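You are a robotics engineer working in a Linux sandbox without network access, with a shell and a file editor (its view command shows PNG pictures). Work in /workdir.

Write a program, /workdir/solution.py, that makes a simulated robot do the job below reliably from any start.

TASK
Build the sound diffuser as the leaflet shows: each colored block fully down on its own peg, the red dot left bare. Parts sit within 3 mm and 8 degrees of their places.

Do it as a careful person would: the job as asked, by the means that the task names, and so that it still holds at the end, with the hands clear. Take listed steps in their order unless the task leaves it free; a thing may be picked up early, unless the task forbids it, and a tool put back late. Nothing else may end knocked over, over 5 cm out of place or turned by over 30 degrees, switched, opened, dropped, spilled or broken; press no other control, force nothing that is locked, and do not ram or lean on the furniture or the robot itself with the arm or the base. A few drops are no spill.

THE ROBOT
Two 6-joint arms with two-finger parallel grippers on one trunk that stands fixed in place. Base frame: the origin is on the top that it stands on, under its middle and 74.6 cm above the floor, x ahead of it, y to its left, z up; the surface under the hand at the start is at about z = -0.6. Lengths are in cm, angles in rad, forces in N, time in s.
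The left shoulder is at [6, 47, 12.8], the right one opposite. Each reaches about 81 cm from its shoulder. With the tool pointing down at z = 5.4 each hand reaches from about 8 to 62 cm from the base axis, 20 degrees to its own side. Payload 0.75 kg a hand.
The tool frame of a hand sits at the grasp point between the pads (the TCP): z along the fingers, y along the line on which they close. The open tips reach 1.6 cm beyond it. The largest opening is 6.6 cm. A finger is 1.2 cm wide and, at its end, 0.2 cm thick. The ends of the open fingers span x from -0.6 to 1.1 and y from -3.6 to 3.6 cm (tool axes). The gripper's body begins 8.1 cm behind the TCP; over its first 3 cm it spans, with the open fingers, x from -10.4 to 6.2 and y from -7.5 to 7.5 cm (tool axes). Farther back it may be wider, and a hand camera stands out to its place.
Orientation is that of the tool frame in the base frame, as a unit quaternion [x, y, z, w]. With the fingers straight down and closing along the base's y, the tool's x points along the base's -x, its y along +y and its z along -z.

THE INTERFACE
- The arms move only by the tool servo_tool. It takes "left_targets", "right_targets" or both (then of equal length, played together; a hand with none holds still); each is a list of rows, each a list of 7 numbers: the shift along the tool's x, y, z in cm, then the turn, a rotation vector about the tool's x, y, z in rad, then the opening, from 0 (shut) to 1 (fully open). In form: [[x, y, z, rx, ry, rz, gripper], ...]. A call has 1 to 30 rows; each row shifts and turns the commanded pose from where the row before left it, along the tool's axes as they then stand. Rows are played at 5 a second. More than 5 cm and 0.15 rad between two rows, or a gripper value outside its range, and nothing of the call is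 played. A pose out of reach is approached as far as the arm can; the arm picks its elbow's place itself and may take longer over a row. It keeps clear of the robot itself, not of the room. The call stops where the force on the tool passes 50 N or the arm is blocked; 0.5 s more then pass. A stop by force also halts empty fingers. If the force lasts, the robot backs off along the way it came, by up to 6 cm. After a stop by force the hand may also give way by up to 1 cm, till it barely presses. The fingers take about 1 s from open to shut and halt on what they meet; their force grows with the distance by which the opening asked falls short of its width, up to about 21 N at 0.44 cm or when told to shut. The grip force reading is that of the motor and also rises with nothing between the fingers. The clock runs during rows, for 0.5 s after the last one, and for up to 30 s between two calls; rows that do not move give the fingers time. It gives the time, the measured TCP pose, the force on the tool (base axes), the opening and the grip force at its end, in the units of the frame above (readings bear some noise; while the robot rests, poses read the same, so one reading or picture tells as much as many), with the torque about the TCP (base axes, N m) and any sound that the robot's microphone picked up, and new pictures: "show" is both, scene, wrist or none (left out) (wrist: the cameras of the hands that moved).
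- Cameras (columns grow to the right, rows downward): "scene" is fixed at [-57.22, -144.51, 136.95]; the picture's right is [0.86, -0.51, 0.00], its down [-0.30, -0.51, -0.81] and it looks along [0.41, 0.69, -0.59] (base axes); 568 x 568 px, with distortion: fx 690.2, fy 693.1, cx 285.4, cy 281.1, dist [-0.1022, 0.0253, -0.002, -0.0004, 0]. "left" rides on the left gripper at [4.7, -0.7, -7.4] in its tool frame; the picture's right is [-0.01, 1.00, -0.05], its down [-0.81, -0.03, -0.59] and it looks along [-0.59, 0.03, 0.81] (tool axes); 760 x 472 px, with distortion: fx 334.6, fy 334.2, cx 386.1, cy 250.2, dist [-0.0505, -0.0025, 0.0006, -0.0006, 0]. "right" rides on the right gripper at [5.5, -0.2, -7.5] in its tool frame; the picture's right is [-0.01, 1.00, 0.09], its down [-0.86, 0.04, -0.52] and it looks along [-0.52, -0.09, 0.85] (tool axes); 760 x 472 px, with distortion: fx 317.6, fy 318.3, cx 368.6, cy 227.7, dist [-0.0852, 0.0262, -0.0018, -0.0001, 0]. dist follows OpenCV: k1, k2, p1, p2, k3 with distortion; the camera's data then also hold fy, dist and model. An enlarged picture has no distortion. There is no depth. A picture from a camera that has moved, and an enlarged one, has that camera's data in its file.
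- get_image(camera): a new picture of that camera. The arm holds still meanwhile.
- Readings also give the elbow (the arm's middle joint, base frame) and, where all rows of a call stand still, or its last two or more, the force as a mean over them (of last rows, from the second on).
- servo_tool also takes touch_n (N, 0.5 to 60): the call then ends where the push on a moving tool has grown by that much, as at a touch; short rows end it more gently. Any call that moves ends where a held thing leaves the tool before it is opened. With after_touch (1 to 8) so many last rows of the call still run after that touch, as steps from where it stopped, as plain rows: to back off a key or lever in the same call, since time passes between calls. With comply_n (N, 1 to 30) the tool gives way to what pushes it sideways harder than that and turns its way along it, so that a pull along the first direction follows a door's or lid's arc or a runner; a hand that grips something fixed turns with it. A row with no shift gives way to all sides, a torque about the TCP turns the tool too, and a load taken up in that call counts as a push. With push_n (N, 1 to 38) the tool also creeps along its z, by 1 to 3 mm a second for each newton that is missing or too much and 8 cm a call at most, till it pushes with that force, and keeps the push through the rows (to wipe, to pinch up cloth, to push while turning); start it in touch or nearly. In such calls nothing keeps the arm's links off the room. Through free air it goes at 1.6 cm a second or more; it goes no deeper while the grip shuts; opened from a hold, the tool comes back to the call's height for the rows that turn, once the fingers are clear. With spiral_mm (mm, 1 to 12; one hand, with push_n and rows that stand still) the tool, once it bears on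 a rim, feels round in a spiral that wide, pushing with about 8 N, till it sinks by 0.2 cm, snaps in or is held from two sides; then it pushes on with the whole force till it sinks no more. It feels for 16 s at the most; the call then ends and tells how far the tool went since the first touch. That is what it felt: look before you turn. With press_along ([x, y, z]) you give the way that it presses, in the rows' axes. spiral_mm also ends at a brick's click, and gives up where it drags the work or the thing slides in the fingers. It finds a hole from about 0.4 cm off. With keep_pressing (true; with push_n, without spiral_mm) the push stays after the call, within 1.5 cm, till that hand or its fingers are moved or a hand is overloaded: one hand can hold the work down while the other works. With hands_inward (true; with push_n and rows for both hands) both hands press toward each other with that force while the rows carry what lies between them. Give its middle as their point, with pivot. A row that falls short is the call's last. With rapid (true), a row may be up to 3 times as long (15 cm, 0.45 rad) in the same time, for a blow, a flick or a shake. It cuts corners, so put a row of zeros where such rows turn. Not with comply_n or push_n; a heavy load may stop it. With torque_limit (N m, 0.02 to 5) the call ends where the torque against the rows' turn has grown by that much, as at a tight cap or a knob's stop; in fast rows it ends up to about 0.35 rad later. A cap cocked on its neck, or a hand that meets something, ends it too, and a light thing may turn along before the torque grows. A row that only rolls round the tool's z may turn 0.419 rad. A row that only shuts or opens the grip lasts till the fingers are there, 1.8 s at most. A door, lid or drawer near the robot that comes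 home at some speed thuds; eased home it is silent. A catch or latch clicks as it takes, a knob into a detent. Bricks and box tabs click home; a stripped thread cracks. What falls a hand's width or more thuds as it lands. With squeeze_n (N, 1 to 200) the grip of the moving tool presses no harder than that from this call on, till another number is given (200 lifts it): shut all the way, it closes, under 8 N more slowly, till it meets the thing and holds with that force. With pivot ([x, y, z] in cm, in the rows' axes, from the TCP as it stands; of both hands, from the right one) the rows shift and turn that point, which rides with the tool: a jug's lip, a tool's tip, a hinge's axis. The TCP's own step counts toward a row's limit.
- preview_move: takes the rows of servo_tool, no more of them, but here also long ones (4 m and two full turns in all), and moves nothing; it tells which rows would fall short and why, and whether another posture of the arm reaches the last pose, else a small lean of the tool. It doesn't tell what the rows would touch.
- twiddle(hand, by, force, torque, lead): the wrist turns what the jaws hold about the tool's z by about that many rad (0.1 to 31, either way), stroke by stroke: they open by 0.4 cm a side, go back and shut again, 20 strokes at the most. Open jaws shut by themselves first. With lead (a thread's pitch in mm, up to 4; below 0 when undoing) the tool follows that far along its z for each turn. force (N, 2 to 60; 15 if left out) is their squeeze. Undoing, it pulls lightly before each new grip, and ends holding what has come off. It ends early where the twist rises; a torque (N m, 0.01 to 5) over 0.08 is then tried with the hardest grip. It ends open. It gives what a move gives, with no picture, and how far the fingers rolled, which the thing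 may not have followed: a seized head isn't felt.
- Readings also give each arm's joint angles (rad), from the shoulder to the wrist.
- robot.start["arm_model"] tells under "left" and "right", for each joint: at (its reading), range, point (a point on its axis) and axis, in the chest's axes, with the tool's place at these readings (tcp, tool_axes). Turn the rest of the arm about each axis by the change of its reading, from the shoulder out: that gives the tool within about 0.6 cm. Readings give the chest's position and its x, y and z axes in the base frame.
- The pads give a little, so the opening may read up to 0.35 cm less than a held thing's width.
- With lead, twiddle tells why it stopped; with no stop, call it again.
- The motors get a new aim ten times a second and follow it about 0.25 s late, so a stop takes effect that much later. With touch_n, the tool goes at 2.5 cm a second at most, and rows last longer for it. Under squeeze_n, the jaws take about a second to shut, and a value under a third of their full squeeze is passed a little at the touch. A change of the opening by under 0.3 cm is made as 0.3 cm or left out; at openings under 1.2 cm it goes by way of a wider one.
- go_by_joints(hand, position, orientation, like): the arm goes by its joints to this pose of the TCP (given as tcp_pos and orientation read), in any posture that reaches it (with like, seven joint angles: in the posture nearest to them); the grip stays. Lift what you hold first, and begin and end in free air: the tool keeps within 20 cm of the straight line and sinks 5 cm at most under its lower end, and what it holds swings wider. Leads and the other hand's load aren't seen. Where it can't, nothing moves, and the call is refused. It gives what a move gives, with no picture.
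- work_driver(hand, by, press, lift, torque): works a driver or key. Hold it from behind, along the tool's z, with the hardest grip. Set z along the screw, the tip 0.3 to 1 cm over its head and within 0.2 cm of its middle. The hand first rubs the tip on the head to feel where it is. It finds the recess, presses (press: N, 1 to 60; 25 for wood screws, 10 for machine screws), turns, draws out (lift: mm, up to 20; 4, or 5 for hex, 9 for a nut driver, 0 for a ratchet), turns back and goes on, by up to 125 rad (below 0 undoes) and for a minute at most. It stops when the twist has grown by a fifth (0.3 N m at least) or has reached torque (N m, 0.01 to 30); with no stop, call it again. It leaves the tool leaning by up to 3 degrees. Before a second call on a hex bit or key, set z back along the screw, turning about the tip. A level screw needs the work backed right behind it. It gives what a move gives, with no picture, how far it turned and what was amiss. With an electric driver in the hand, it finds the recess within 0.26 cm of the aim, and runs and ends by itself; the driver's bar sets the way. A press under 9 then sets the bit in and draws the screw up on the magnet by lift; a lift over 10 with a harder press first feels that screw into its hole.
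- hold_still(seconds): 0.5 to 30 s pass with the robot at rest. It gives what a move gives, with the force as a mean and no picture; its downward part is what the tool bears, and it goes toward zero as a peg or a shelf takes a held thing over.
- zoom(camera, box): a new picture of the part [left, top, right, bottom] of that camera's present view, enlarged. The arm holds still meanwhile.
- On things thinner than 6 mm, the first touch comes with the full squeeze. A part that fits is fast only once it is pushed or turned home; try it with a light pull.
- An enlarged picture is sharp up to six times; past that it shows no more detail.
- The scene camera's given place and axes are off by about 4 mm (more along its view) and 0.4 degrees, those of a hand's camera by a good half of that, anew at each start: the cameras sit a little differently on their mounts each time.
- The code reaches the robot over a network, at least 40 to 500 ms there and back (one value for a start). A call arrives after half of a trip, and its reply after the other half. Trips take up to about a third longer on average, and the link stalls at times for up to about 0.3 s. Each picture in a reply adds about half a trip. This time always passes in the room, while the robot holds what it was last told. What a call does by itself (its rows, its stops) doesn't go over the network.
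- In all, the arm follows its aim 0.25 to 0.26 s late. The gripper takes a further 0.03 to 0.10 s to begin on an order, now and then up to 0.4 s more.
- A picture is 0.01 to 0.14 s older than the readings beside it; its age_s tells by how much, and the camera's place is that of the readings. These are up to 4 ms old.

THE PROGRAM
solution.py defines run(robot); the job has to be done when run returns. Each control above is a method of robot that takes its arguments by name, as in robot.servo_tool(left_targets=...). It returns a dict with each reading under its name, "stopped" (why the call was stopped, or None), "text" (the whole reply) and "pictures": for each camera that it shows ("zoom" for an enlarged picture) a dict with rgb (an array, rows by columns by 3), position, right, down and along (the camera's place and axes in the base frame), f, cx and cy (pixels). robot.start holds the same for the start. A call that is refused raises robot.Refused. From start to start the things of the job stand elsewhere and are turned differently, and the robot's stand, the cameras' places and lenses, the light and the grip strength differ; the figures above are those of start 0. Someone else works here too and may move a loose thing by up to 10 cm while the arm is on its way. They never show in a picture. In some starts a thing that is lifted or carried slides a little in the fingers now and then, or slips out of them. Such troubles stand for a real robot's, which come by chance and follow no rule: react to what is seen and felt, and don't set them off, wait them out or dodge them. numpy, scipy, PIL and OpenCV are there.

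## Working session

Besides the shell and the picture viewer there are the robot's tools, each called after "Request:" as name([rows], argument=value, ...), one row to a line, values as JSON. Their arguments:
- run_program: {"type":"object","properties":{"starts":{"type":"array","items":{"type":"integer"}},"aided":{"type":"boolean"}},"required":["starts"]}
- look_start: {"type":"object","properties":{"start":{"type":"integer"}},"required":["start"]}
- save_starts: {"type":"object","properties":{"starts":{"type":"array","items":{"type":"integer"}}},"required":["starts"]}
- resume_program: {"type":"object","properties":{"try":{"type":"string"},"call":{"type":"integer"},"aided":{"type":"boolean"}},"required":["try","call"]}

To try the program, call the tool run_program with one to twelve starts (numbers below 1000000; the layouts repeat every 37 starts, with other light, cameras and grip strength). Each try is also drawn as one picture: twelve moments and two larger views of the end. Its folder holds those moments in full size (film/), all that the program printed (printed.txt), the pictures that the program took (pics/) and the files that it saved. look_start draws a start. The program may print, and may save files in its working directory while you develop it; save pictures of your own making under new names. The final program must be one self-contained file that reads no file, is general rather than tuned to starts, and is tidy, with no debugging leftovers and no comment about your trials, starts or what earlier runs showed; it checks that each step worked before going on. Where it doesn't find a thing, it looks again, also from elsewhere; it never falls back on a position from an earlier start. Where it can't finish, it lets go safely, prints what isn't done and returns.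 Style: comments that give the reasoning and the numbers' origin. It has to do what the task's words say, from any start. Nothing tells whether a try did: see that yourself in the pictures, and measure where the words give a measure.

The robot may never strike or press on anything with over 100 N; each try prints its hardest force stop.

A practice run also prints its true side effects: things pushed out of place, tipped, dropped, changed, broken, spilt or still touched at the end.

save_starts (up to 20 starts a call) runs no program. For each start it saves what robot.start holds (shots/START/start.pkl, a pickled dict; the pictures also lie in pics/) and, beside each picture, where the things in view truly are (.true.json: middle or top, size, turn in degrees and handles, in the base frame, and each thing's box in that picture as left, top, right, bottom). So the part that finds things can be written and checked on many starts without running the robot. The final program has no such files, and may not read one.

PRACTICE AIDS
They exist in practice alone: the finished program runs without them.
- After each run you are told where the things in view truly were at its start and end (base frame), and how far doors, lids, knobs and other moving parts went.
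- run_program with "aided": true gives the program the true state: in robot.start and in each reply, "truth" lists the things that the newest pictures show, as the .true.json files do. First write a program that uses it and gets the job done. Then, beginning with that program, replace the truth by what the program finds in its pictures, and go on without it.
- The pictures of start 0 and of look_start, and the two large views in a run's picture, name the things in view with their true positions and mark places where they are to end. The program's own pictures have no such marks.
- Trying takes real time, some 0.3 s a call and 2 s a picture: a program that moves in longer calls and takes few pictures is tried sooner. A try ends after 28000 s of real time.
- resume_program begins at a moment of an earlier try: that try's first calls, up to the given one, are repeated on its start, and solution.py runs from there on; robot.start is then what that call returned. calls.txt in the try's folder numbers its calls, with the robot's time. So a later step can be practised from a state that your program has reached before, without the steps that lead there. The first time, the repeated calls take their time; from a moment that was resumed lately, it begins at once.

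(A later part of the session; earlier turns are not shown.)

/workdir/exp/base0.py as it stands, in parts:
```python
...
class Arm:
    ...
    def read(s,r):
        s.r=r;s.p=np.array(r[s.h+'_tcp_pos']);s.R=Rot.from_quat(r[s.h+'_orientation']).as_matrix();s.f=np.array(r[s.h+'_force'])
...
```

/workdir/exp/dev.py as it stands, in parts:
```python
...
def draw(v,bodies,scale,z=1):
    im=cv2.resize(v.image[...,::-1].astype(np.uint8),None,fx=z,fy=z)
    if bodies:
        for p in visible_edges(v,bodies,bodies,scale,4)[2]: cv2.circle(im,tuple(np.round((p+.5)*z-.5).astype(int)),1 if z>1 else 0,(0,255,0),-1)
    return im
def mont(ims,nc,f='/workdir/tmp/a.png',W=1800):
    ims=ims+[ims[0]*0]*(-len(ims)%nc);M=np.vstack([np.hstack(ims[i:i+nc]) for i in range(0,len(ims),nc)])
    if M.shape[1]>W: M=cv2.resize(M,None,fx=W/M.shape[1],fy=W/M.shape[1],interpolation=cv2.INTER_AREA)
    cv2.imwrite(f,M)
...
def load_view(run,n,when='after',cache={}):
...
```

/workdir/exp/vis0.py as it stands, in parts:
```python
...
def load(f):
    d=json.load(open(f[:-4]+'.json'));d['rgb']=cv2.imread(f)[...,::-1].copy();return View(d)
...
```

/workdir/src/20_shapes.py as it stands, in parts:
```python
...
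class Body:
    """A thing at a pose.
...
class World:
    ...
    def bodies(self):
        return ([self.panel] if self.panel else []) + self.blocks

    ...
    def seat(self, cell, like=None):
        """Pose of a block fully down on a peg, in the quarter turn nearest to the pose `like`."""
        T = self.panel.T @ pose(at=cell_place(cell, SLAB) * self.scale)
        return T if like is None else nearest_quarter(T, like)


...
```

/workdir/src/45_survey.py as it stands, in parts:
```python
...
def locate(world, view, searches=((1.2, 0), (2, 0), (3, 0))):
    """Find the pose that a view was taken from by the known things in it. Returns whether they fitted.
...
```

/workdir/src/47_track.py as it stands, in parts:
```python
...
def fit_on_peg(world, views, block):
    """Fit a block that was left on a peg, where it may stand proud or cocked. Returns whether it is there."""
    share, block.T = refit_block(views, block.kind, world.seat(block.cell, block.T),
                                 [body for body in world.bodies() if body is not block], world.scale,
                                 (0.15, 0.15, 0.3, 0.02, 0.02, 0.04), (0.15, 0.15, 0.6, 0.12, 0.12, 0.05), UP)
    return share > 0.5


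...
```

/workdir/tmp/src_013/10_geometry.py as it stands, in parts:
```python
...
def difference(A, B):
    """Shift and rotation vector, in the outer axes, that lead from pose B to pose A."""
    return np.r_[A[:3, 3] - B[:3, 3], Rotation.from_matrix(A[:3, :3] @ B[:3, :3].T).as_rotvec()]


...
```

```bash
cd /workdir && cat src/60_plan.py src/90_debug.py; cat exp/dev.py; cat tmp/show.py tmp/t5.py tmp/sub.py
```

```text
# ---------------------------------------------------------------- choosing grips

# One block carried by one arm: its pose in the tool's axes, where it starts and ends, and the peg there, if any.
Move = namedtuple("Move", "cost arm block hold start goal cell")
NO_MOVE = Move(np.inf, *[None] * 6)
QUARTERS = np.array([pose(quarter * np.pi / 2 * UP) for quarter in range(4)])
TWISTS = np.array([pose(turn * np.pi / 12 * UP) for turn in range(24) if turn % 6])
DETOUR = 9.0                       # the cost at which setting a block down on the way is the better choice


def grip_at(height, lean):
    """A block's pose in tool axes when the pads are that high on it and the tool leans by so many degrees."""
    return inverse(pose(DOWNWARD, height * UP) @ pose((0, np.radians(lean), 0)) @ pose(at=-PADS))


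def holds(block, scale):
    """Ways to hold a block between two of its sides, as its poses in tool axes, and what each costs.

    The tool leans about the closing line. Up to 30 degrees that brings the camera over the block,
    so that it sees both block and peg; leaning the other way hides the peg from it.
    """
    height, ways = HEIGHT[block.kind] * scale, []
    upright = block.T[2, 2] > 0.95
    for lean in range(-40, 51, 10) if upright else range(-175, 180, 15):
        # Neighbours on the panel are 2.3 cm lower at least, which leaves room for the shallower grip.
        for depth in (1.5, 2.2) if abs(lean) < 60 else (height / 2, height - 1.8):
            cost = np.interp(lean, (-90, -40, 0, 10, 30, 50, 90), (1, 4, 0.2, 0, 0.3, 1.5, 1))
            ways.append((grip_at(height - depth, lean), cost + 0.3 * (depth < 2)))
    return tuple(np.array(part) for part in zip(*ways))


def station_costs(world, arm, T, grips, rise, ignore, turns=QUARTERS, opening=None):
    """For each grip and turn, the cost of having a block at T and `rise` above it; infinite if impossible."""
    tools = (T @ turns @ np.linalg.inv(grips)[:, None]).reshape(-1, 4, 4)
    margin = np.minimum(*(arm.linkage.margin(shift(z=z) @ tools, arm.eye.offsets) for z in (0, rise)))
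    costs, fit = np.full(len(tools), np.inf), margin > 0.05
    if fit.any():
        points = hand_points(BLOCK * world.scale + FINGER_GAP if opening is None else opening)
        known, clutter = clearances(world, arm.linkage, tools[fit], points, ignore)
        costs[fit] = (np.where(known > 0.15, 4 * np.maximum(1.2 - known, 0) ** 2, np.inf)
                      + 1.5 * np.maximum(2 - clutter, 0) + 10 * np.maximum(0.25 - margin[fit], 0))
    return costs.reshape(-1, len(turns))


def entry_height(world, cell):
    """How high over its seat a block has to come in to pass over the pegs and its neighbours."""
    neighbours = [HEIGHT[block.kind] for block in world.in_state("seated") if abs(np.subtract(block.cell, cell)).max() == 1]
    return max(neighbours, default=PEG_HEIGHT) * world.scale + 0.8


def best_moves(world, arms, block, goals, ignore=()):
    """For each goal (pose, peg or None), the cheapest Move that takes the block there in one grip."""
    grips, grip_costs = holds(block, world.scale)
    moves, ignore = [NO_MOVE] * len(goals), [block, *ignore]
    # After a failure, chance favours another grip than the last one.
    random, turns = np.random.default_rng(world.setbacks), np.vstack([QUARTERS, TWISTS])
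    for arm in arms:
        taking = station_costs(world, arm, block.T, grips, 4.5, ignore)
        if block.state == "askew":     # jaws that can't get square to its sides will twist it straight as they shut
            twisted = station_costs(world, arm, block.T, grips, 4.5, ignore, TWISTS, FULL_OPENING)
            taking = np.hstack([taking, twisted + [1 + 12 * wrap(yaw_of(turn), np.pi / 2) ** 2 for turn in TWISTS]])
            taking += 12 * (block.T @ turns)[:, 2, 1] ** 2       # level jaws come down past it most easily
        taking += grip_costs[:, None] + random.uniform(0, np.clip(world.setbacks - 1, 0, 3), taking.shape)
        usable = np.isfinite(taking.min(1))
        for i, (goal, cell) in enumerate(goals if usable.any() else []):
            rise = entry_height(world, cell) + 1 if cell else 4.5
            putting = station_costs(world, arm, goal, grips[usable], rise, ignore)
            costs = taking[usable].min(1) + putting.min(1)
            k = costs.argmin()
            if costs[k] < moves[i].cost:
                moves[i] = Move(costs[k], arm, block, grips[usable][k], block.T @ turns[taking[usable][k].argmin()],
                                goal @ QUARTERS[putting[k].argmin()], cell)
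    return moves


def free_places(world, block, count=8):
    """Places on the table with room for that block and the fingers, the nearest to both arms first."""
    places = np.moveaxis(np.mgrid[10:52:2, -24:44:2, 0:1], 0, -1).reshape(-1, 3) + (world.table + 3) * UP
    room, chosen = world.room(places, [body for body in world.bodies() if body is not block]), []
    for i in np.argsort(norm((places[:, :2] - (22, 0)) * (0.6, 1), axis=1) - 3 * np.minimum(room, 8)):
        if room[i] > 4.5 and all(norm(places[i] - other) > 5 for other, _ in chosen):
            chosen.append((places[i], room[i]))
    return [(place - 3 * UP, room) for place, room in chosen[:count]]


def resting_poses(world, block, or_lying):
    """Poses in which the block can be set down on the table."""
    half, poses = block.box(world.scale)[1], []
    for place, room in free_places(world, block):
        poses += [pose(turn * UP, place) for turn in (0, np.pi / 4)]
        if or_lying and room > half[2] + 2:
            poses += [pose(turn * UP, place + half[0] * UP) @ pose((0, np.pi / 2, 0)) @ shift(z=-half[2])
                      for turn in np.arange(6) * np.pi / 3]
    return poses


def detour(world, arms, block, seats):
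    """A Move that sets the block down where, and how, it is nearer to getting onto one of the seats."""
    options = []
    for move in best_moves(world, arms, block, [(goal, None) for goal in resting_poses(world, block, block.T[2, 2] < 0.5)]):
        if move.arm:
            upright = [(pose(at=move.goal[:3, 3] * (1, 1, 0) + world.table * UP), None)] if move.goal[2, 2] < 0.5 else []
            onward = min(then.cost + (0 if then.cell else 2.5 * DETOUR)
                         for then in best_moves(world, arms, Body(block.kind, move.goal), seats + upright, [block]))
            if move.goal[2, 2] > block.T[2, 2] + 0.4:       # standing it more upright is progress in itself
                onward = min(onward, (3 - move.goal[2, 2]) * DETOUR)
            options.append(move._replace(cost=move.cost + onward))
    return min(options, key=lambda move: move.cost, default=NO_MOVE)


def make_way(world, arms, block):
    """A Move that takes the nearest loose neighbour away from a block that the hand can't get at."""
    def distance(point):
        return norm((point - block.middle(world.scale))[:2])

    others = [other for other in world.in_state("loose", "askew") if 0 < distance(other.middle(world.scale)) < 15]
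    for other in sorted(others, key=lambda other: distance(other.middle(world.scale)) - other.middle(world.scale)[2]):
        goals = [(pose(at=place), None) for place, _ in free_places(world, other, 16) if distance(place) > 16]
        move = min(best_moves(world, arms, other, goals), key=lambda move: move.cost, default=NO_MOVE)
        if move.arm:
            return move
    return NO_MOVE


def next_move(world, arms, blocks, cells):
    """What to do next to get these blocks of one colour onto those pegs."""
    seats = [(world.seat(cell), cell) for cell in cells]
    for stray in world.in_state("askew"):         # a block of a later colour that has fallen onto the panel
        if stray not in blocks and box_distance(stray.middle(world.scale) * (1, 1, 0), *world.panel.box(world.scale)) < 2:
            move = detour(world, arms, stray, seats)
            if move.arm:
                return move
    table = [best_moves(world, arms, block, seats) for block in blocks]
    # Blocks and pegs are paired all at once, so that no block is left with a peg that its arm can't reach.
    pairings = ([row[i] for row, i in zip(table, order)] for order in itertools.permutations(range(len(cells))))
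    moves = min(pairings, key=lambda moves: sum(min(move.cost, 2 * DETOUR) for move in moves))
    # A block that lies askew may be in the others' way, so it goes first.
    for block, move in sorted(zip(blocks, moves), key=lambda pair: (pair[0].state != "askew", pair[1].cost)):
        if move.cost > DETOUR:
            other = detour(world, arms, block, seats)
            move = other if other.cost + 4 < move.cost else move
        if move.arm:
            return move
    return min((make_way(world, arms, block) for block in blocks), key=lambda move: move.cost)


def onward_move(world, arm, cells):
    """Where to take the block that an arm already holds: onto one of the pegs, or else back to the table."""
    for goals in ([(world.seat(cell), cell) for cell in cells], [(goal, None) for goal in resting_poses(world, arm.load, True)]):
        moves = []
        for goal, cell in goals:
            rise = entry_height(world, cell) + 1 if cell else 4.5
            costs = station_costs(world, arm, goal, arm.hold[None], rise, [arm.load])[0] + DETOUR * (goal[2, 2] < 0.5)
            moves.append(Move(costs.min(), arm, arm.load, arm.hold, arm.load.T, goal @ QUARTERS[costs.argmin()], cell))
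        move = min(moves, key=lambda move: move.cost, default=NO_MOVE)
        if move.cost < np.inf:
            return move
    return NO_MOVE


def has_slid(move):
    """Whether the block has shifted so far in the fingers that the rest of the move has to be planned anew."""
    planned, now = inverse(move.hold), inverse(move.arm.hold)
    return norm(apply(now, PADS) - apply(planned, PADS)) > 0.7 or norm(difference(now, planned)[3:]) > 0.1


def pressing_pose(world, arms, block):
    """The arm, and the tool's pose, that put the shut finger tips on the top of a block when that is fully down."""
    leans, seat, best = np.arange(-50, 51, 10), world.seat(block.cell), (np.inf, None, None)
    # Shut, the tips reach a millimetre farther; leaning, they touch with a corner.
    grips = np.array([grip_at(HEIGHT[block.kind] * world.scale + 0.1 + 0.5 * abs(np.sin(np.radians(lean))), lean)
                      for lean in leans])
    for arm in arms:
        costs = station_costs(world, arm, seat, grips, 4, [block], opening=0) + abs(leans[:, None] - 10) / 20
        k, quarter = np.unravel_index(costs.argmin(), costs.shape)
        if costs.min() < best[0]:
            best = costs.min(), arm, seat @ QUARTERS[quarter] @ inverse(grips[k])
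    return best[1:]
# ---------------------------------------------------------------- DEBUG LAYER (never in the final file)
import pickle, time, os
np.set_printoptions(precision=2, suppress=True, linewidth=170)
_LOG = open('trace.txt', 'w'); _N = [0]; _K = np.r_[1, 1, 1, 57.3, 57.3, 57.3]; _REC = []
def log(*a): print(*a, file=_LOG, flush=True)
def _wrap(owner, name, after, before=None):
    f = getattr(owner, name)
    def g(*a, **k):
        b = before(*a, **k) if before else None
        try: r = f(*a, **k)
        except Mishap as e: log('  !!', name, str(e)[:90]); raise
        if after: after(r, b, *a, **k)
        return r
    setattr(owner, name, g)
_vi = View.__init__
def _vinit(s, picture, *a):
    _vi(s, picture, *a); s.n = _N[0]; _N[0] += 1
    s.meta = {k: v for k, v in picture.items() if k != 'rgb'}
    cv2.imwrite('v%03d.jpg' % s.n, np.asarray(picture['rgb'])[..., ::-1], [cv2.IMWRITE_JPEG_QUALITY, 97, cv2.IMWRITE_JPEG_SAMPLING_FACTOR, cv2.IMWRITE_JPEG_SAMPLING_FACTOR_444])
    _REC.append(dict(meta=s.meta, reading=s.reading, opening=s.opening, side=s.eye.drive.side))
View.__init__ = _vinit
def _state(w): return [(b.kind, b.T, b.state, b.cell) for b in w.bodies()]
def _blook(job, arm): return arm.hold, arm.tool, _state(job.world), (arm.eye.state, arm.eye.covariance, arm.eye.offsets, arm.eye.posture)
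def _alook(v, b, job, arm):
    w = job.world; t = min(w.blocks, key=lambda c: norm((c.middle(w.scale) - v.tool[:3, 3])[:2]))
    ev = lambda c: '%s %d/%.2f/%.2f' % (c.kind[0], *evidence(v, c, w.bodies(), w.scale))
    s = '  v%d t%.0f agr %d/%.2f %s %s d%s' % (v.n, arm.drive.reply['time'], *agreement(w, v, w.landmarks()), ev(w.panel), ev(t), difference(v.tool, b[1])[:3])
    if arm.load:
        s += ' dh%s' % (difference(arm.hold, b[0]) * _K)
        m = getattr(job, 'mv', None)
        if m and m.cell:
            off = difference(arm.load.T, w.seat(m.cell, m.goal)) * _K
            if norm(off[:2]) < 3: s += ' off%s' % off
    log(' '.join(s.split()))
    _REC[v.n].update(tool=v.tool, hold0=b[0], hold=arm.hold, before=b[2], eye=b[3], after=_state(w), mount=arm.eye.mount, white=arm.eye.white, scale=w.scale)
_wrap(Job, 'look', _alook, _blook)
def _bmove(job, m):
    job.mv = m
    log('MOVE', m.arm.drive.side, m.block.kind, m.block.state, m.start[:3, 3].round(1), '->', m.cell, m.goal[:3, 3].round(1), 'lean %.0f cost %.1f w %.2f' % (np.degrees(np.arctan2(m.hold[0, 2], -m.hold[2, 2])), m.cost, m.arm.drive.width))
_wrap(Job, 'take', None, _bmove)
def _bput(job, m):
    if m is not getattr(job, 'mv', None): _bmove(job, m)
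_wrap(Job, 'insert', None, _bput); _wrap(Job, 'set_down', None, _bput)
_P = []
_wrap(Drive, 'bear_down', lambda r, b, d, aim, f: _P.append((d.reading, d.pressing(), d.upthrust, r, aim)))
def _apush(r, b, arm, T, *a):
    D = np.array([difference(p[0], p[4]) for p in _P])
    log('  push', *['%.2f/%.0f/%.0f' % (arm.eye.true_pose(p[0])[2, 3] - T[2, 3], p[1], p[2]) for p in _P], 'drift %.2f %.1f' % (norm(D[:, :2], axis=1).max(), 57 * norm(D[:, 3:], axis=1).max()), r, (_P[-1][3] or '')[:80]); _P.clear()
_wrap(Arm, 'push_down', _apush)
_wrap(Job, 'press', None, lambda job, b: log('PRESS', b.kind, b.cell))
_sp = fit_on_peg
def fit_on_peg(w, v, b):
    r = _sp(w, v, b); log('  onpeg', r, ' '.join(str(difference(b.T, w.seat(b.cell, b.T)) * _K).split())); return r
_fh = find_hole
def find_hole(w, v, b):
    _fh(w, v, b); log('  found', b.kind, b.middle(w.scale).round(1), 'axis', b.T[:3, 2], 'known', b.hole_known, 'edges %d/%.2f' % edges_found(v, [b], w.bodies(), w.scale), [x.n for x in v])
def _aw(r, b, job, *a):
    w = job.world
    log('WORLD s %.3f' % w.scale, *['%s%s%s' % (c.kind[0], c.state[0], c.middle(w.scale).round(1)) for c in w.bodies() if c.state != 'seated'], 'missing', [w.missing(c) for c in COUNT])
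    pickle.dump((w.fixtures, w.clutter.astype(np.float16)), open('room.pkl', 'wb'))
_wrap(Job, 'survey', _aw); _wrap(Job, 'take_stock', _aw, lambda job, *a: log('STOCK', job.focus))
_F = []
def _afollow(r, b, d, path):
    miss = difference(d.reading, path[-1]); _F.append((d.side, b, path[-1], d.reading, d.band, d._strain(), len(path), d.upthrust, d.grip, r))
    if r or norm(miss[:3]) > 1.5: log('  miss', miss * _K, 'way', difference(path[-1], b)[:3], (r or '')[:90])
_wrap(Drive, 'follow', _afollow, lambda d, path: d.reading)
_DROP, _RND, _play, _ND = 0.0, np.random.default_rng(), Arm.play, [0]
def _dplay(arm, rows):
    if arm.load and len(rows) > 12 and _RND.random() < _DROP and not _ND[0]:
        _ND[0] = 3; _play(arm, rows[:int(len(rows) * _RND.uniform(0.2, 1))]); arm.drive.set_opening(6.6); log('TESTDROP', arm.load.kind, arm.tool[:3, 3])
        raise Mishap('test drop')
    if arm.load and len(rows) > 12: _ND[0] = max(_ND[0] - 1, 0)
    _play(arm, rows)
Arm.play = _dplay
_TRUTH = {}; _SEEN = set()
class _Tap:
    def __init__(s, robot): s._r = robot
    def __getattr__(s, n): return getattr(s._r, n)
    def get_image(s, **k):
        r = s._r.get_image(**k); _TRUTH[_N[0]] = r.get('truth'); return r
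    def servo_tool(s, **k):
        r = s._r.servo_tool(**k)
        for l in r['text'].splitlines():
            if not l.startswith(('left_', 'right_', 'time', 'chest', 'stopped')) and l[:25] not in _SEEN: _SEEN.add(l[:25]); log('  >>', l[:200])
        return r
_run = run
def run(robot):
    t = time.time()
    try: _run(_Tap(robot))
    finally:
        pickle.dump((_REC, {k: v for k, v in robot.start.items() if k != 'pictures'}, {c: {k: v for k, v in p.items() if k != 'rgb'} for c, p in robot.start['pictures'].items()}), open('rec.pkl', 'wb'))
        pickle.dump((_F, _TRUTH), open('more.pkl', 'wb'))
        print('views', _N[0], 'real %.0f cpu %.0f' % (time.time() - t, time.process_time()))
import glob,pickle,json,time,sys
for f in sorted(glob.glob('/workdir/src/[0-8]*.py')): exec(compile(open(f).read(),f,'exec'))
np.set_printoptions(precision=2,suppress=True,linewidth=170)
def truth(st):
    th={}
    for c in ['scene','left','right']:
        for t in json.load(open(f'/workdir/shots/{st%37}/pics/000_{c}.true.json'))['things']: th[(t['name'],tuple(t['centre']))]=t
    th=[t for t in th.values() if 'block' in t['name'] or 'panel' in t['name']];p=[t for t in th if 'panel' in t['name']][0]
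    w=World();s=w.scale=p['size'][0]/19.8;z0=np.mean([t['centre'][2]-HEIGHT[t['name'].split()[0]]*s/2 for t in th if t is not p])
    w.panel=Body('panel',pose((0,0,np.radians(p['yaw'])),(*p['centre'][:2],z0)));w.blocks=[Body(t['name'].split()[0],pose((0,0,np.radians(t['yaw'])),(*t['centre'][:2],z0))) for t in th if t is not p]
    return w
class Fake:
    def __init__(s,start): s.start=start
def load_survey(st):
    L=pickle.load(open(f'/workdir/runs/008_start{st}/log.pkl','rb'));r=Fake(L[0]);V=[]
    for h in('left','right'):
        d=Drive(r,h);e=Eye(d,L[0]['pictures'][h]);own=[]
        for rep in L[1:]:
            if h in rep['pictures']: d._read(rep);own.append(View(rep['pictures'][h],d.reading,d.width,e))
        e.set_up(own)
        for v in own: v.prepare()
        V+=own
    return V
def draw(v,bodies,scale,z=1):
    im=cv2.resize(v.image[...,::-1].astype(np.uint8),None,fx=z,fy=z)
    if bodies:
        for p in visible_edges(v,bodies,bodies,scale,4)[2]: cv2.circle(im,tuple(np.round((p+.5)*z-.5).astype(int)),1 if z>1 else 0,(0,255,0),-1)
    return im
def mont(ims,nc,f='/workdir/tmp/a.png',W=1800):
    ims=ims+[ims[0]*0]*(-len(ims)%nc);M=np.vstack([np.hstack(ims[i:i+nc]) for i in range(0,len(ims),nc)])
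    if M.shape[1]>W: M=cv2.resize(M,None,fx=W/M.shape[1],fy=W/M.shape[1],interpolation=cv2.INTER_AREA)
    cv2.imwrite(f,M)
def mapped(st):
    """views with fitted poses and the true world brought into the fitted frame"""
    import os
    V=load_survey(st);f=f'/workdir/tmp/map{st}.pkl'
    if not os.path.exists(f):
        w,_=map_table(V)
        pickle.dump((w.scale,[(b.kind,b.T) for b in w.bodies()],[v.tool for v in V]),open(f,'wb'))
    s,B,T=pickle.load(open(f,'rb'));w=World();w.scale=s;B=[Body(*b) for b in B];w.panel,w.blocks=B[0],B[1:]
    for v,t in zip(V,T): v.tool=t
    return w,V
def load_run(run):
    R,S,P=pickle.load(open(f'/workdir/runs/{run}/rec.pkl','rb'));S=dict(S,pictures=P);r=Fake(S)
    return R,{h:Arm(r,h) for h in('left','right')}
def load_view(run,n,when='after',cache={}):
    if run not in cache: cache[run]=load_run(run)
    R,A=cache[run];r=R[n];a=A[r['side']];e=a.eye;k=r if 'mount' in r else [x for x in R if 'mount' in x and x['side']==r['side']][0]
    e.mount,e.white=k['mount'],k['white'];e.state,e.covariance,e.offsets,e.posture=k['eye']
    v=View(dict(r['meta'],rgb=cv2.imread(f'/workdir/runs/{run}/v{n:03d}.jpg')[...,::-1]),r['reading'],r['opening'],e);v.prepare();v.rec=r;v.arm=a
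    if when=='after' and 'tool' in r: v.tool=r['tool']
    w=World();w.scale=k['scale'];B=[]
    for kind,T,state,cell in k[when]: b=Body(kind,T,state);b.cell=cell;B.append(b)
    w.panel,w.blocks=B[0],B[1:];w.fixtures,w.clutter=pickle.load(open(f'/workdir/runs/{run}/room.pkl','rb'));w.clutter=w.clutter.astype(float)
    return w,v
exec(open('exp/dev.py').read())
ims=[]
for n in sys.argv[2:]:
    w,v=load_view(sys.argv[1],int(n.rstrip('r')));im=draw(v,[] if n[-1]=='r' else w.bodies(),w.scale);cv2.putText(im,n,(5,20),0,.7,(0,255,255),2);ims.append(im)
mont(ims,min(2,len(ims)) if len(ims)<5 else 3,W=1900)
exec(open('exp/dev.py').read())
import re
K=np.r_[1,1,1,57.3,57.3,57.3]
for run in sys.argv[1:]:
    L=open(f'runs/{run}/trace.txt').read().splitlines();F,TR=pickle.load(open(f'runs/{run}/more.pkl','rb'))
    for i,l in enumerate(L):
        if l.startswith('MOVE'): m=re.search(r'(cream|orange|teal|brown).*-> \((\d), (\d)',l)
        if l.startswith('  proud'):
            n=int(L[i-1].split()[0][1:]);w,v=load_view(run,n,'before');cell=(int(m[2]),int(m[3]));b=Body(m[1],w.seat(cell),'proud');b.cell=cell;w.blocks.append(b)
            t=time.time();locate(w,v,((1.2,0),(1.2,2),(2,0)));r=fit_on_peg(w,[v],b)
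            tr=min([x for x in TR[n] if m[1] in x['name']],key=lambda x:norm(x['centre']-b.middle(w.scale)));p=[x for x in TR[n] if 'panel' in x['name']][0]
            print(run,n,m[1][0],l.split()[1],r,difference(b.T,w.seat(cell,b.T))*K,'%.2f'%edges_found([v],[b],w.bodies(),w.scale)[1],'true %.1f'%(tr['centre'][2]-p['centre'][2]-(0.45+HEIGHT[m[1]]/2)*w.scale),tr['tilt'],'%.1fs'%(time.time()-t))
def sub(f,a,b):
    f='/workdir/src/'+[x for x in __import__('os').listdir('/workdir/src') if x.startswith(str(f))][0]
    s=open(f).read(); assert s.count(a)==1,(f,a,s.count(a)); open(f,'w').write(s.replace(a,b))
```

```bash
cd /workdir && python3 tmp/show.py 013_start6 69r 70r
```

```text
(no output)
```

View /workdir/tmp/a.png

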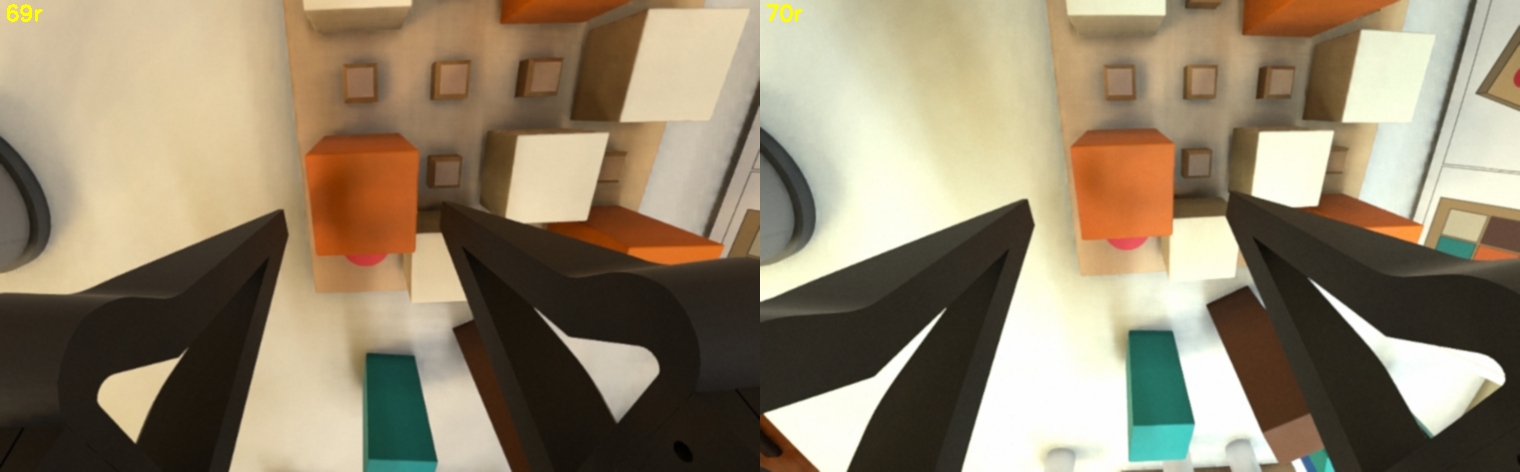

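```bash
cd /workdir && cat > tmp/t6.py <<'E'
exec(open('exp/dev.py').read())
K=np.r_[1,1,1,57.3,57.3,57.3]
run='013_start6';F,TR=pickle.load(open(f'runs/{run}/more.pkl','rb'));ims=[]
for n in (69,70):
    w,v=load_view(run,n,'before');cell=(2,0);b=Body('orange',w.seat(cell),'proud');b.cell=cell;w.blocks.append(b)
    print([(x.kind,x.state,x.cell) for x in w.blocks if x.kind=='orange'])
    locate(w,v,((1.2,0),(1.2,2),(2,0)));ims.append(draw(v,w.bodies(),w.scale,2)[:700,400:1300]);r=fit_on_peg(w,[v],b);ims.append(draw(v,w.bodies(),w.scale,2)[:700,400:1300])
    print(difference(b.T,w.seat(cell,b.T))*K,w.scale)
    for x in TR[n]:
        if 'orange' in x['name'] or 'panel' in x['name']: print(x['name'],x['centre'],x['size'],x['yaw'],x.get('tilt'))
mont(ims,2)
E
python3 tmp/t6.py; grep -n -B8 -A12 "v69 " runs/013_start6/trace.txt | cut -c1-220
```

```text
[('orange', 'loose', None), ('orange', 'seated', (0, 2)), ('orange', 'seated', (3, 3)), ('orange', 'proud', (2, 0))]
[ 0.3  -0.33  0.76 -5.08 -4.3   0.56] 0.9992135060514993
diffuser panel [32.7, 4.3, 0.8] [19.8, 19.8, 3.3] -87.0 0
orange block [34.5, 10.9, 4.3] [4.0, 4.0, 6.0] 93.0 1
orange block [39.3, -1.9, 4.3] [4.0, 4.0, 6.0] -87.0 1
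orange block [26.3, 1.8, 4.3] [4.0, 4.0, 6.0] -177.0 2
orange block [33.6, 26.3, 2.2] [4.0, 4.0, 6.0] -90.0 0
[('orange', 'loose', None), ('orange', 'seated', (0, 2)), ('orange', 'seated', (3, 3)), ('orange', 'proud', (2, 0))]
[-0.04 -0.32  0.79 -4.66 -1.3   0.06] 0.9992135060511199
diffuser panel [32.7, 4.3, 0.8] [19.8, 19.8, 3.3] -87.0 0
orange block [34.5, 10.9, 4.3] [4.0, 4.0, 6.0] 93.0 1
orange block [39.3, -1.9, 4.3] [4.0, 4.0, 6.0] -87.0 1
orange block [26.3, 1.7, 4.3] [4.0, 4.0, 6.0] -177.0 2
orange block [33.6, 26.3, 2.2] [4.0, 4.0, 6.0] -90.0 0
66-v62 t405 agr 448/0.93 p 99/0.85/nan o 70/1.00/1.00 d[-0. 0.01 -0.07]
67-v63 t415 agr 283/0.93 p 55/0.75/nan o 73/1.00/1.00 d[ 0. -0.01 -0.01] dh[ 0.01 0. -0.16 -0.56 0.2 -0.16]
68-v64 t427 agr 463/0.88 p 149/0.96/0.55 o 73/0.97/1.00 d[-0.01 -0.01 0.04] dh[ 0. 0. -0. -0.05 0.02 0.17] off[ 0.04 -0.01 4.29 -0.08 -0.18 -0.03]
69-v65 t431 agr 477/0.87 p 170/0.92/0.75 o 73/0.95/1.00 d[-0.03 -0.03 -0.02] dh[-0. -0. 0. 0. 0.03 -0.02] off[-0.05 -0.03 1.42 -0.15 0.16 0.12]
70-v66 t435 agr 482/0.90 p 166/0.94/0.67 o 72/0.86/1.00 d[-0. -0.05 -0.03] dh[-0. 0. 0.01 -0.03 0.05 -0.02] off[ 0.05 0.12 1.88 0.25 -0.12 0.17]
71-v67 t438 agr 478/0.89 p 164/0.92/0.67 o 72/0.88/1.00 d[ 0.02 -0.01 0. ] dh[ 0. -0. -0. 0.02 0. 0.04] off[-0.02 -0.01 1.84 0.1 -0.11 -0.14]
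72-v68 t440 agr 477/0.88 p 165/0.95/0.67 o 72/0.88/1.00 d[ 0.02 -0.01 -0.02] dh[-0. -0. -0. 0.02 -0.01 0.01] off[ 0.07 0.13 1.35 0.44 -0.28 0.33]
73-  push 0.94/3/6 0.78/7/11 0.54/10/17 0.09/13/14 0.07/15/27 drift 0.35 1.1 
74:v69 t448 agr 578/0.87 p 203/0.86/0.41 c 39/0.67/0.57 d[ 0.02 -0.01 0. ]
75-  proud 0.16
76-  push 0.42/3/7 0.39/8/12 0.39/13/23 0.38/18/27 0.35/23/38 0.34/28/34 0.34/33/39 0.42/-4/-0 drift 0.11 0.3 stopped in row 1 (left hand): the force on the tool passed its limit at 50 N (the readings are from after the 
77-v70 t482 agr 577/0.84 p 194/0.86/0.41 c 49/0.69/0.71 d[-0. -0. -0.05]
78-  proud 0.18
79-  push 0.40/4/7 0.38/9/12 0.37/14/11 0.36/19/15 0.35/24/21 0.35/29/25 0.33/33/42 0.32/38/44 0.40/4/0 drift 0.04 0.4 stopped in row 1 (left hand): the force on the tool passed its limit at 54 N (the readings are from a
80-v71 t499 agr 574/0.87 p 194/0.87/0.45 c 48/0.75/0.64 d[-0.01 0.03 -0.03]
81-  proud 0.11
82-MOVE left orange loose [33.7 26.8 -1.1] -> (1, 1) [30.6  6.8  1. ] lean 20 cost 6.6 w 6.60
83-v72 t507 agr 541/0.89 p 99/0.86/0.43 o 36/1.00/1.00 d[-0.02 -0.03 0.07]
84-v73 t511 agr 450/0.92 p 45/0.96/nan o 54/1.00/1.00 d[ 0.02 0.02 -0.01]
85-v74 t519 agr 270/0.90 p 23/0.57/nan o 54/1.00/1.00 d[ 0.02 -0.01 -0.01] dh[-0.05 0.04 -0.02 0.04 -0.2 0.25]
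86-v75 t538 agr 466/0.83 p 106/0.89/0.67 o 51/0.98/1.00 d[-0.03 -0.01 -0.02] dh[-0.04 0.05 0.51 -0.27 1.28 -0.34] off[-0.09 -0.22 6.31 -1.37 0.46 0.44]
```

View /workdir/tmp/a.png

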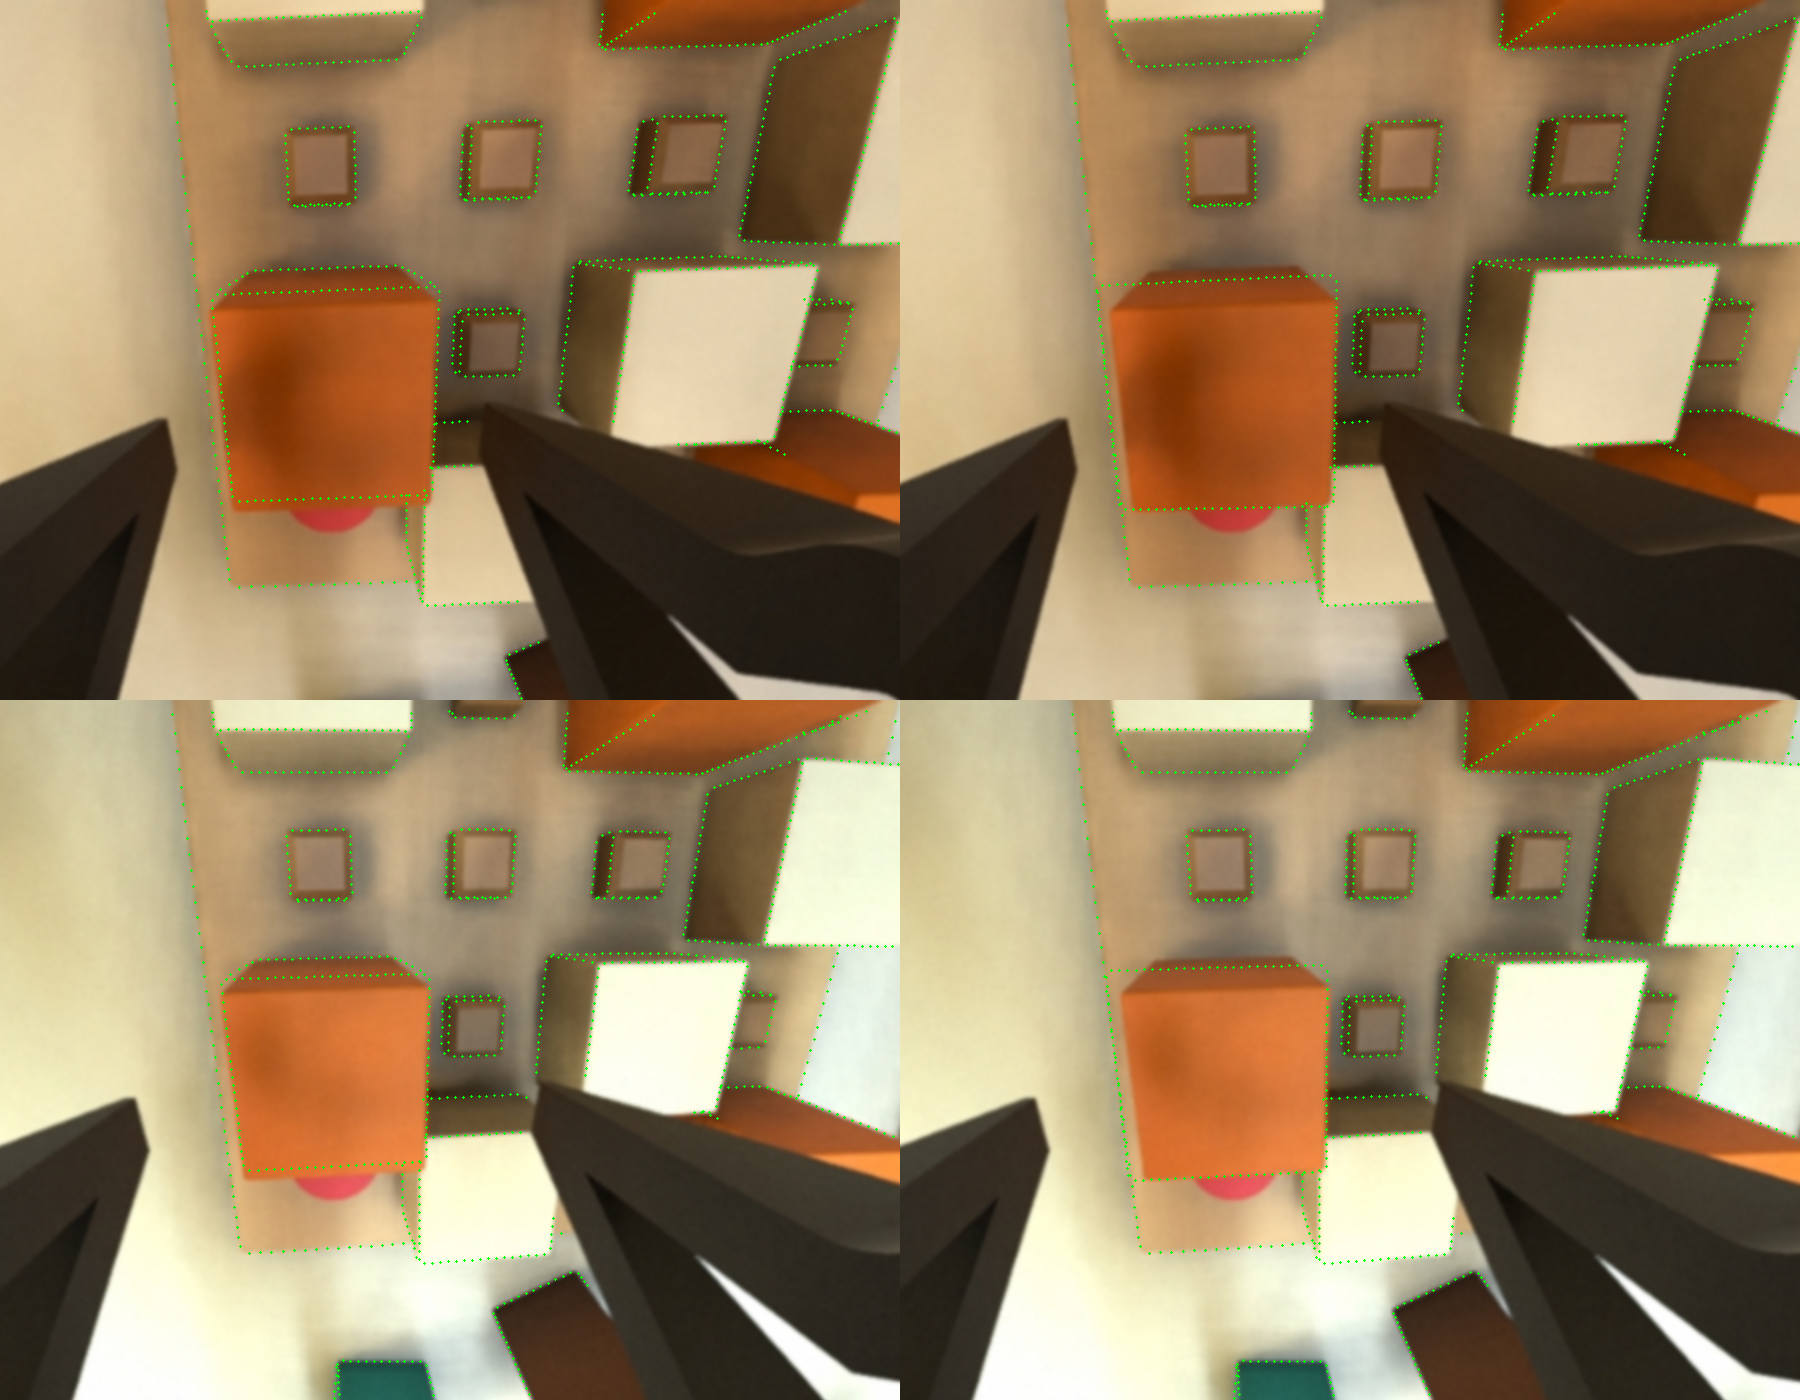

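```bash
cd /workdir && cat src/40_find.py
```

```text
# ---------------------------------------------------------------- finding things

def rate(view, shape, poses, scale, blur, depths=np.inf):
    """How well a shape at each of many poses fits the picture's edges and colours (1 at best).

    Parts farther off than the pixels' depths are hidden by other things, and earn a little whatever shows there.
    """
    def hidden(places, at):
        return view.blind[at] | (norm(places - view.camera[:3, 3], axis=-1) > np.broadcast_to(depths, view.blind.shape)[at])

    points, runs, first, second = shape.sample(np.round(shape.lengths / 1.5).astype(int))
    ratings = []
    for some in np.array_split(poses, len(poses) * len(points) // 200000 + 1):
        turns, places = np.swapaxes(some[:, :3, :3], 1, 2), some[:, None, :3, 3]
        eyes = (view.camera[:3, 3] - places) @ some[:, :3, :3]
        shown, outline = facing(points * scale - eyes, first, second)
        weights = shown * 1.0 + outline
        placed = points * scale @ turns + places
        pixels = view.project(placed)
        match = view.edge_match(pixels, view.project(placed + 0.05 * runs @ turns) - pixels, blur)
        edges = (weights * np.where(hidden(placed, view.index(pixels)), 0.35, match)).sum(1) / (weights.sum(1) + 1e-9)
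        spots = shape.spot_places[:, 0] * scale
        weights = np.maximum((unit(eyes - spots) * shape.spot_places[:, 1]).sum(2), 0)
        placed = spots @ turns + places
        at = view.index(view.project(placed))
        match = np.where(hidden(placed, at), 0.5, view.classes[(shape.spot_colours, *at)])
        ratings.append(0.6 * edges + 0.4 * (weights * match).sum(1) / (weights.sum(1) + 1e-9))
    return np.concatenate(ratings)


def poses_through(turns, anchor, places):
    """Poses with the given rotations that put the thing's point `anchor` at the given places."""
    poses = np.tile(np.eye(4), (len(turns), 1, 1))
    poses[:, :3, :3] = turns.as_matrix()
    poses[:, :3, 3] = places - turns.apply(anchor)
    return poses


def stepped(T, anchor, steps):
    """The pose T after each of many steps, which turn it about its point `anchor`."""
    turns = Rotation.from_rotvec(steps[:, 3:]) * Rotation.from_matrix(T[:3, :3])
    return poses_through(turns, anchor, apply(T, anchor) + steps[:, :3])


def best_pose(views, shape, guesses, scale, spread, anchor, depths=None, keep=3):
    """Refine the best few guesses by steps of that spread about the anchor. Returns rating and pose."""
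    def merit(poses, blur):
        return np.mean([rate(view, shape, poses, scale, blur, own)
                        for view, own in zip(views, depths or itertools.repeat(np.inf))], axis=0)

    refined = []
    for guess in guesses[np.argsort(-merit(guesses, 4))[:keep]]:
        step = climb(lambda steps, blur: merit(stepped(guess, anchor, steps), blur),
                     np.diag(np.square(spread)), (4, 3, 2, 1.5), tries=60 * np.count_nonzero(spread))
        refined.append(stepped(guess, anchor, step[None])[0])
    ratings = merit(np.array(refined), 1.5)
    return ratings.max(), refined[ratings.argmax()]


def red_dots(view):
    """For each round red patch, the way from the camera to where a dot of the kit's size would look like it."""
    dots = []
    for pixels in blobs(view.classes[COLOURS.index("red")] & ~view.blind, 40):
        rays = view.rays(pixels)
        narrow, wide = 4 * np.sqrt(np.linalg.eigvalsh(np.cov(rays.T))[1:])   # a disc's diameter is 4 sigma
        filled = len(pixels) / (4 * np.pi * np.sqrt(np.linalg.det(np.cov(pixels.T))))
        if filled > 0.95 and narrow > 0.5 * wide and wide < 0.3:
            dots.append(unit(rays.mean(0)) * DOT / wide)
    return dots


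def find_flat(view, kind, guesses, scale, anchor):
    """The panel or its chart near the best of the guessed poses, free in all six axes. Returns merit and body."""
    rating, T = best_pose([view], SHAPES[kind], guesses, scale, (0.3, 0.3, 0.5, 0.06, 0.06, 0.04), anchor, keep=2)
    body = Body(kind, T)
    if rating < 0.5:
        return 0, body
    fit_body([view], body, [body], scale, (5, 5, 5, 0.3, 0.3, 0.3), (4, 3, 2, 2))
    count, share, coloured = evidence(view, body, [body], scale)
    return count * (share - 0.5) * (share > 0.65 and coloured > 0.8), body


def find_panel(view):
    """The panel, taken to be of the nominal size, in any turn about a red dot."""
    anchor, turns = cell_place(DOT_CELL, SLAB), Rotation.from_euler("z", np.linspace(0, 2 * np.pi, 720)[:, None])
    stretch, origin = np.random.default_rng(0).normal(1, 0.05, (len(turns), 1)), view.camera[:3, 3]
    found = [find_flat(view, "panel", poses_through(turns, anchor, origin + way * stretch), 1, anchor)
             for way in red_dots(view) if abs((origin + way)[2] - SLAB) < 9]
    return max(found, key=lambda item: item[0], default=(0, None))


def find_chart(view, table):
    """The chart, tried with each of its squares on each teal patch. The leaflet stands facing the robot."""
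    random, count, guesses = np.random.default_rng(0), 40 * len(CELLS), []
    for pixels in blobs(view.classes[COLOURS.index("teal")] & ~view.blind, 40):
        turns = Rotation.from_euler("ZXZ", random.normal((-np.pi / 2, LEAFLET_LEAN, 0), (0.08, 0.03, 0.01), (count, 3)))
        squares = np.array([cell_place(cell) for cell in CELLS] * 40) * CHART_SCALE
        heights = table + (squares[:, 1] - SHEET[0, 1] * CHART_SCALE) * np.sin(LEAFLET_LEAN)
        places = view.at_height(pixels.mean(0), heights + random.normal(0, 1.5, count))
        side = np.sqrt(len(pixels)) / view.focal[0] * (places.mean(0) - view.camera[:3, 3]) @ view.camera[:3, 2]
        if 0.5 < side / (BLOCK * CHART_SCALE) < 1.6 and 40 < places[:, 0].mean() < 90:
            guesses.append(poses_through(turns, squares, places))
    return find_flat(view, "chart", np.vstack(guesses), CHART_SCALE, np.zeros(3)) if guesses else (0, None)


def chart_shades(view, chart):
    """Log colours of the chart's squares against the paper round it, which is lit otherwise than the table."""
    def shades(points):
        return view.image[view.index(view.project(apply(chart.T, np.array(points) * CHART_SCALE)))]

    paper = np.median(shades([spot[0] for spot in chart.shape.spots if spot[2] == "pale"]), axis=0)
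    patch = np.array([(x, y, 0) for x, y in itertools.product((-0.5, 0, 0.5), repeat=2)])
    return np.log(np.median(shades([cell_place(cell) + patch for cell in CELLS]), axis=1).reshape(4, 4, 3) / paper + 0.04)


def read_leaflet(views, table):
    """The colour for each peg and the box that the leaflet fills, or None if the chart wasn't seen clearly."""
    found = sorted(((*find_chart(view, table), view) for view in views), key=lambda item: -item[0])
    found = [(view, chart) for merit, chart, view in found[:5] if merit > max(35, 0.7 * found[0][0])]
    if not found:
        return None
    shades = np.median([chart_shades(view, chart) for view, chart in found], axis=0)
    # The drawing is turned till its reddest corner lies where the panel has the dot.
    shades = max((np.rot90(shades, quarter) for quarter in range(4)), key=lambda logs: logs[DOT_CELL] @ (1, -2, 1))
    plan, rest = {}, PEG_CELLS
    # Teal is the least red, of the others cream is the brightest in blue, and orange is brighter than brown.
    for colour, trait in (("teal", (-1, 1, 0)), ("cream", (0, 0, 1)), ("orange", (1, 0, 0))):
        rest, count = sorted(rest, key=lambda cell: -shades[cell] @ trait), COUNT[colour]
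        if (shades[rest[count - 1]] - shades[rest[count]]) @ trait < 0.15:
            return None
        plan, rest = plan | dict.fromkeys(rest[:count], colour), rest[count:]
    # One picture leaves the sheet's distance open; it follows from its lower edge standing on the table.
    view, chart = found[0]
    origin, foot = view.camera[:3, 3], apply(chart.T, (0, SHEET[0, 1] * CHART_SCALE, 0))
    stretch = (table - origin[2]) / (foot - origin)[2]
    middle = origin + (apply(chart.T, SHEET.mean(0) * CHART_SCALE) - origin) * stretch
    box = pose(chart.T[:3, :3], middle), np.ptp(SHEET, axis=0) / 2 * CHART_SCALE * stretch
    return plan | dict.fromkeys(rest, "brown"), box


def block_guesses(world, view, colour, seeds, lying):
    """Poses of a block on the table that put the middle of one of its upper edges on a seed pixel's edge."""
    width, height = BLOCK * world.scale, (BLOCK if lying else HEIGHT[colour]) * world.scale
    pixels, angles = np.argwhere(seeds)[::2, ::-1], view.edge_angles[seeds][::2]
    places = view.at_height(pixels, world.table + height)
    runs = unit(view.at_height(pixels + np.c_[np.cos(angles), np.sin(angles)], world.table + height) - places)
    places, runs = np.vstack([places, places]), np.vstack([runs, -runs])
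    middles = places + np.cross(UP, runs) * width / 2 - UP * height / 2
    near = within_reach(middles) & (norm(middles[:, :2] - view.camera[:2, 3], axis=1) < 40)
    if not near.any():
        return np.zeros((0, 4, 4))
    angles = np.c_[np.arctan2(runs[near, 1], runs[near, 0]), np.full(near.sum(), lying * np.pi / 2)]
    return poses_through(Rotation.from_euler("ZY", angles), SHAPES[colour].boxes[0, 0] * world.scale, middles[near])


def find_blocks(world, view, colour, lying=False):
    """Blocks of that colour in the picture that the world doesn't hold yet, as (merit, body), the best first."""
    shape, scale, found = SHAPES[colour], world.scale, []
    covered = grown(view.silhouette(world.blocks, scale), 2)
    seeds = view.edges & grown(~grown(~view.classes[COLOURS.index(colour)], 2), 5) & ~covered & ~view.blind
    if colour == "cream":        # the panel's wood may pass for cream
        seeds &= ~view.silhouette([world.panel], scale)
    guesses, depths = block_guesses(world, view, colour, seeds, lying), np.where(covered, 0, np.inf)
    ratings = rate(view, shape, guesses, scale, 2.5, depths) if len(guesses) else np.zeros(1)
    for _ in range(7):
        if ratings.max() < 0.62:
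            break
        guess = guesses[ratings.argmax()]
        ratings[norm(guesses[:, :3, 3] - guess[:3, 3], axis=1) < 2.5] = 0
        rating, T = best_pose([view], shape, guess[None], scale, (0.15, 0.15, 0, 0, 0, 0.06), np.zeros(3), [depths])
        body, screens = Body(colour, T, "askew" if lying else "loose"), world.bodies() + [other for _, other in found]
        fit_body([view], body, screens, scale, SLACK["loose"] * (5, 5, 1, 1, 1, 5), (3, 2, 2))
        count, share, coloured = evidence(view, body, screens, scale)
        if rating > 0.62 and count >= 14 and share > 0.65 and coloured > 0.7:
            found.append((rating, body))
    return sorted(found, key=lambda item: -item[0])


def within_reach(places):
    """The part of the table that the arms can work on: between and ahead of their stands."""
    return (places[..., 0] > -6) & (places[..., 0] < 74) & (abs(places[..., 1]) < 60)
```

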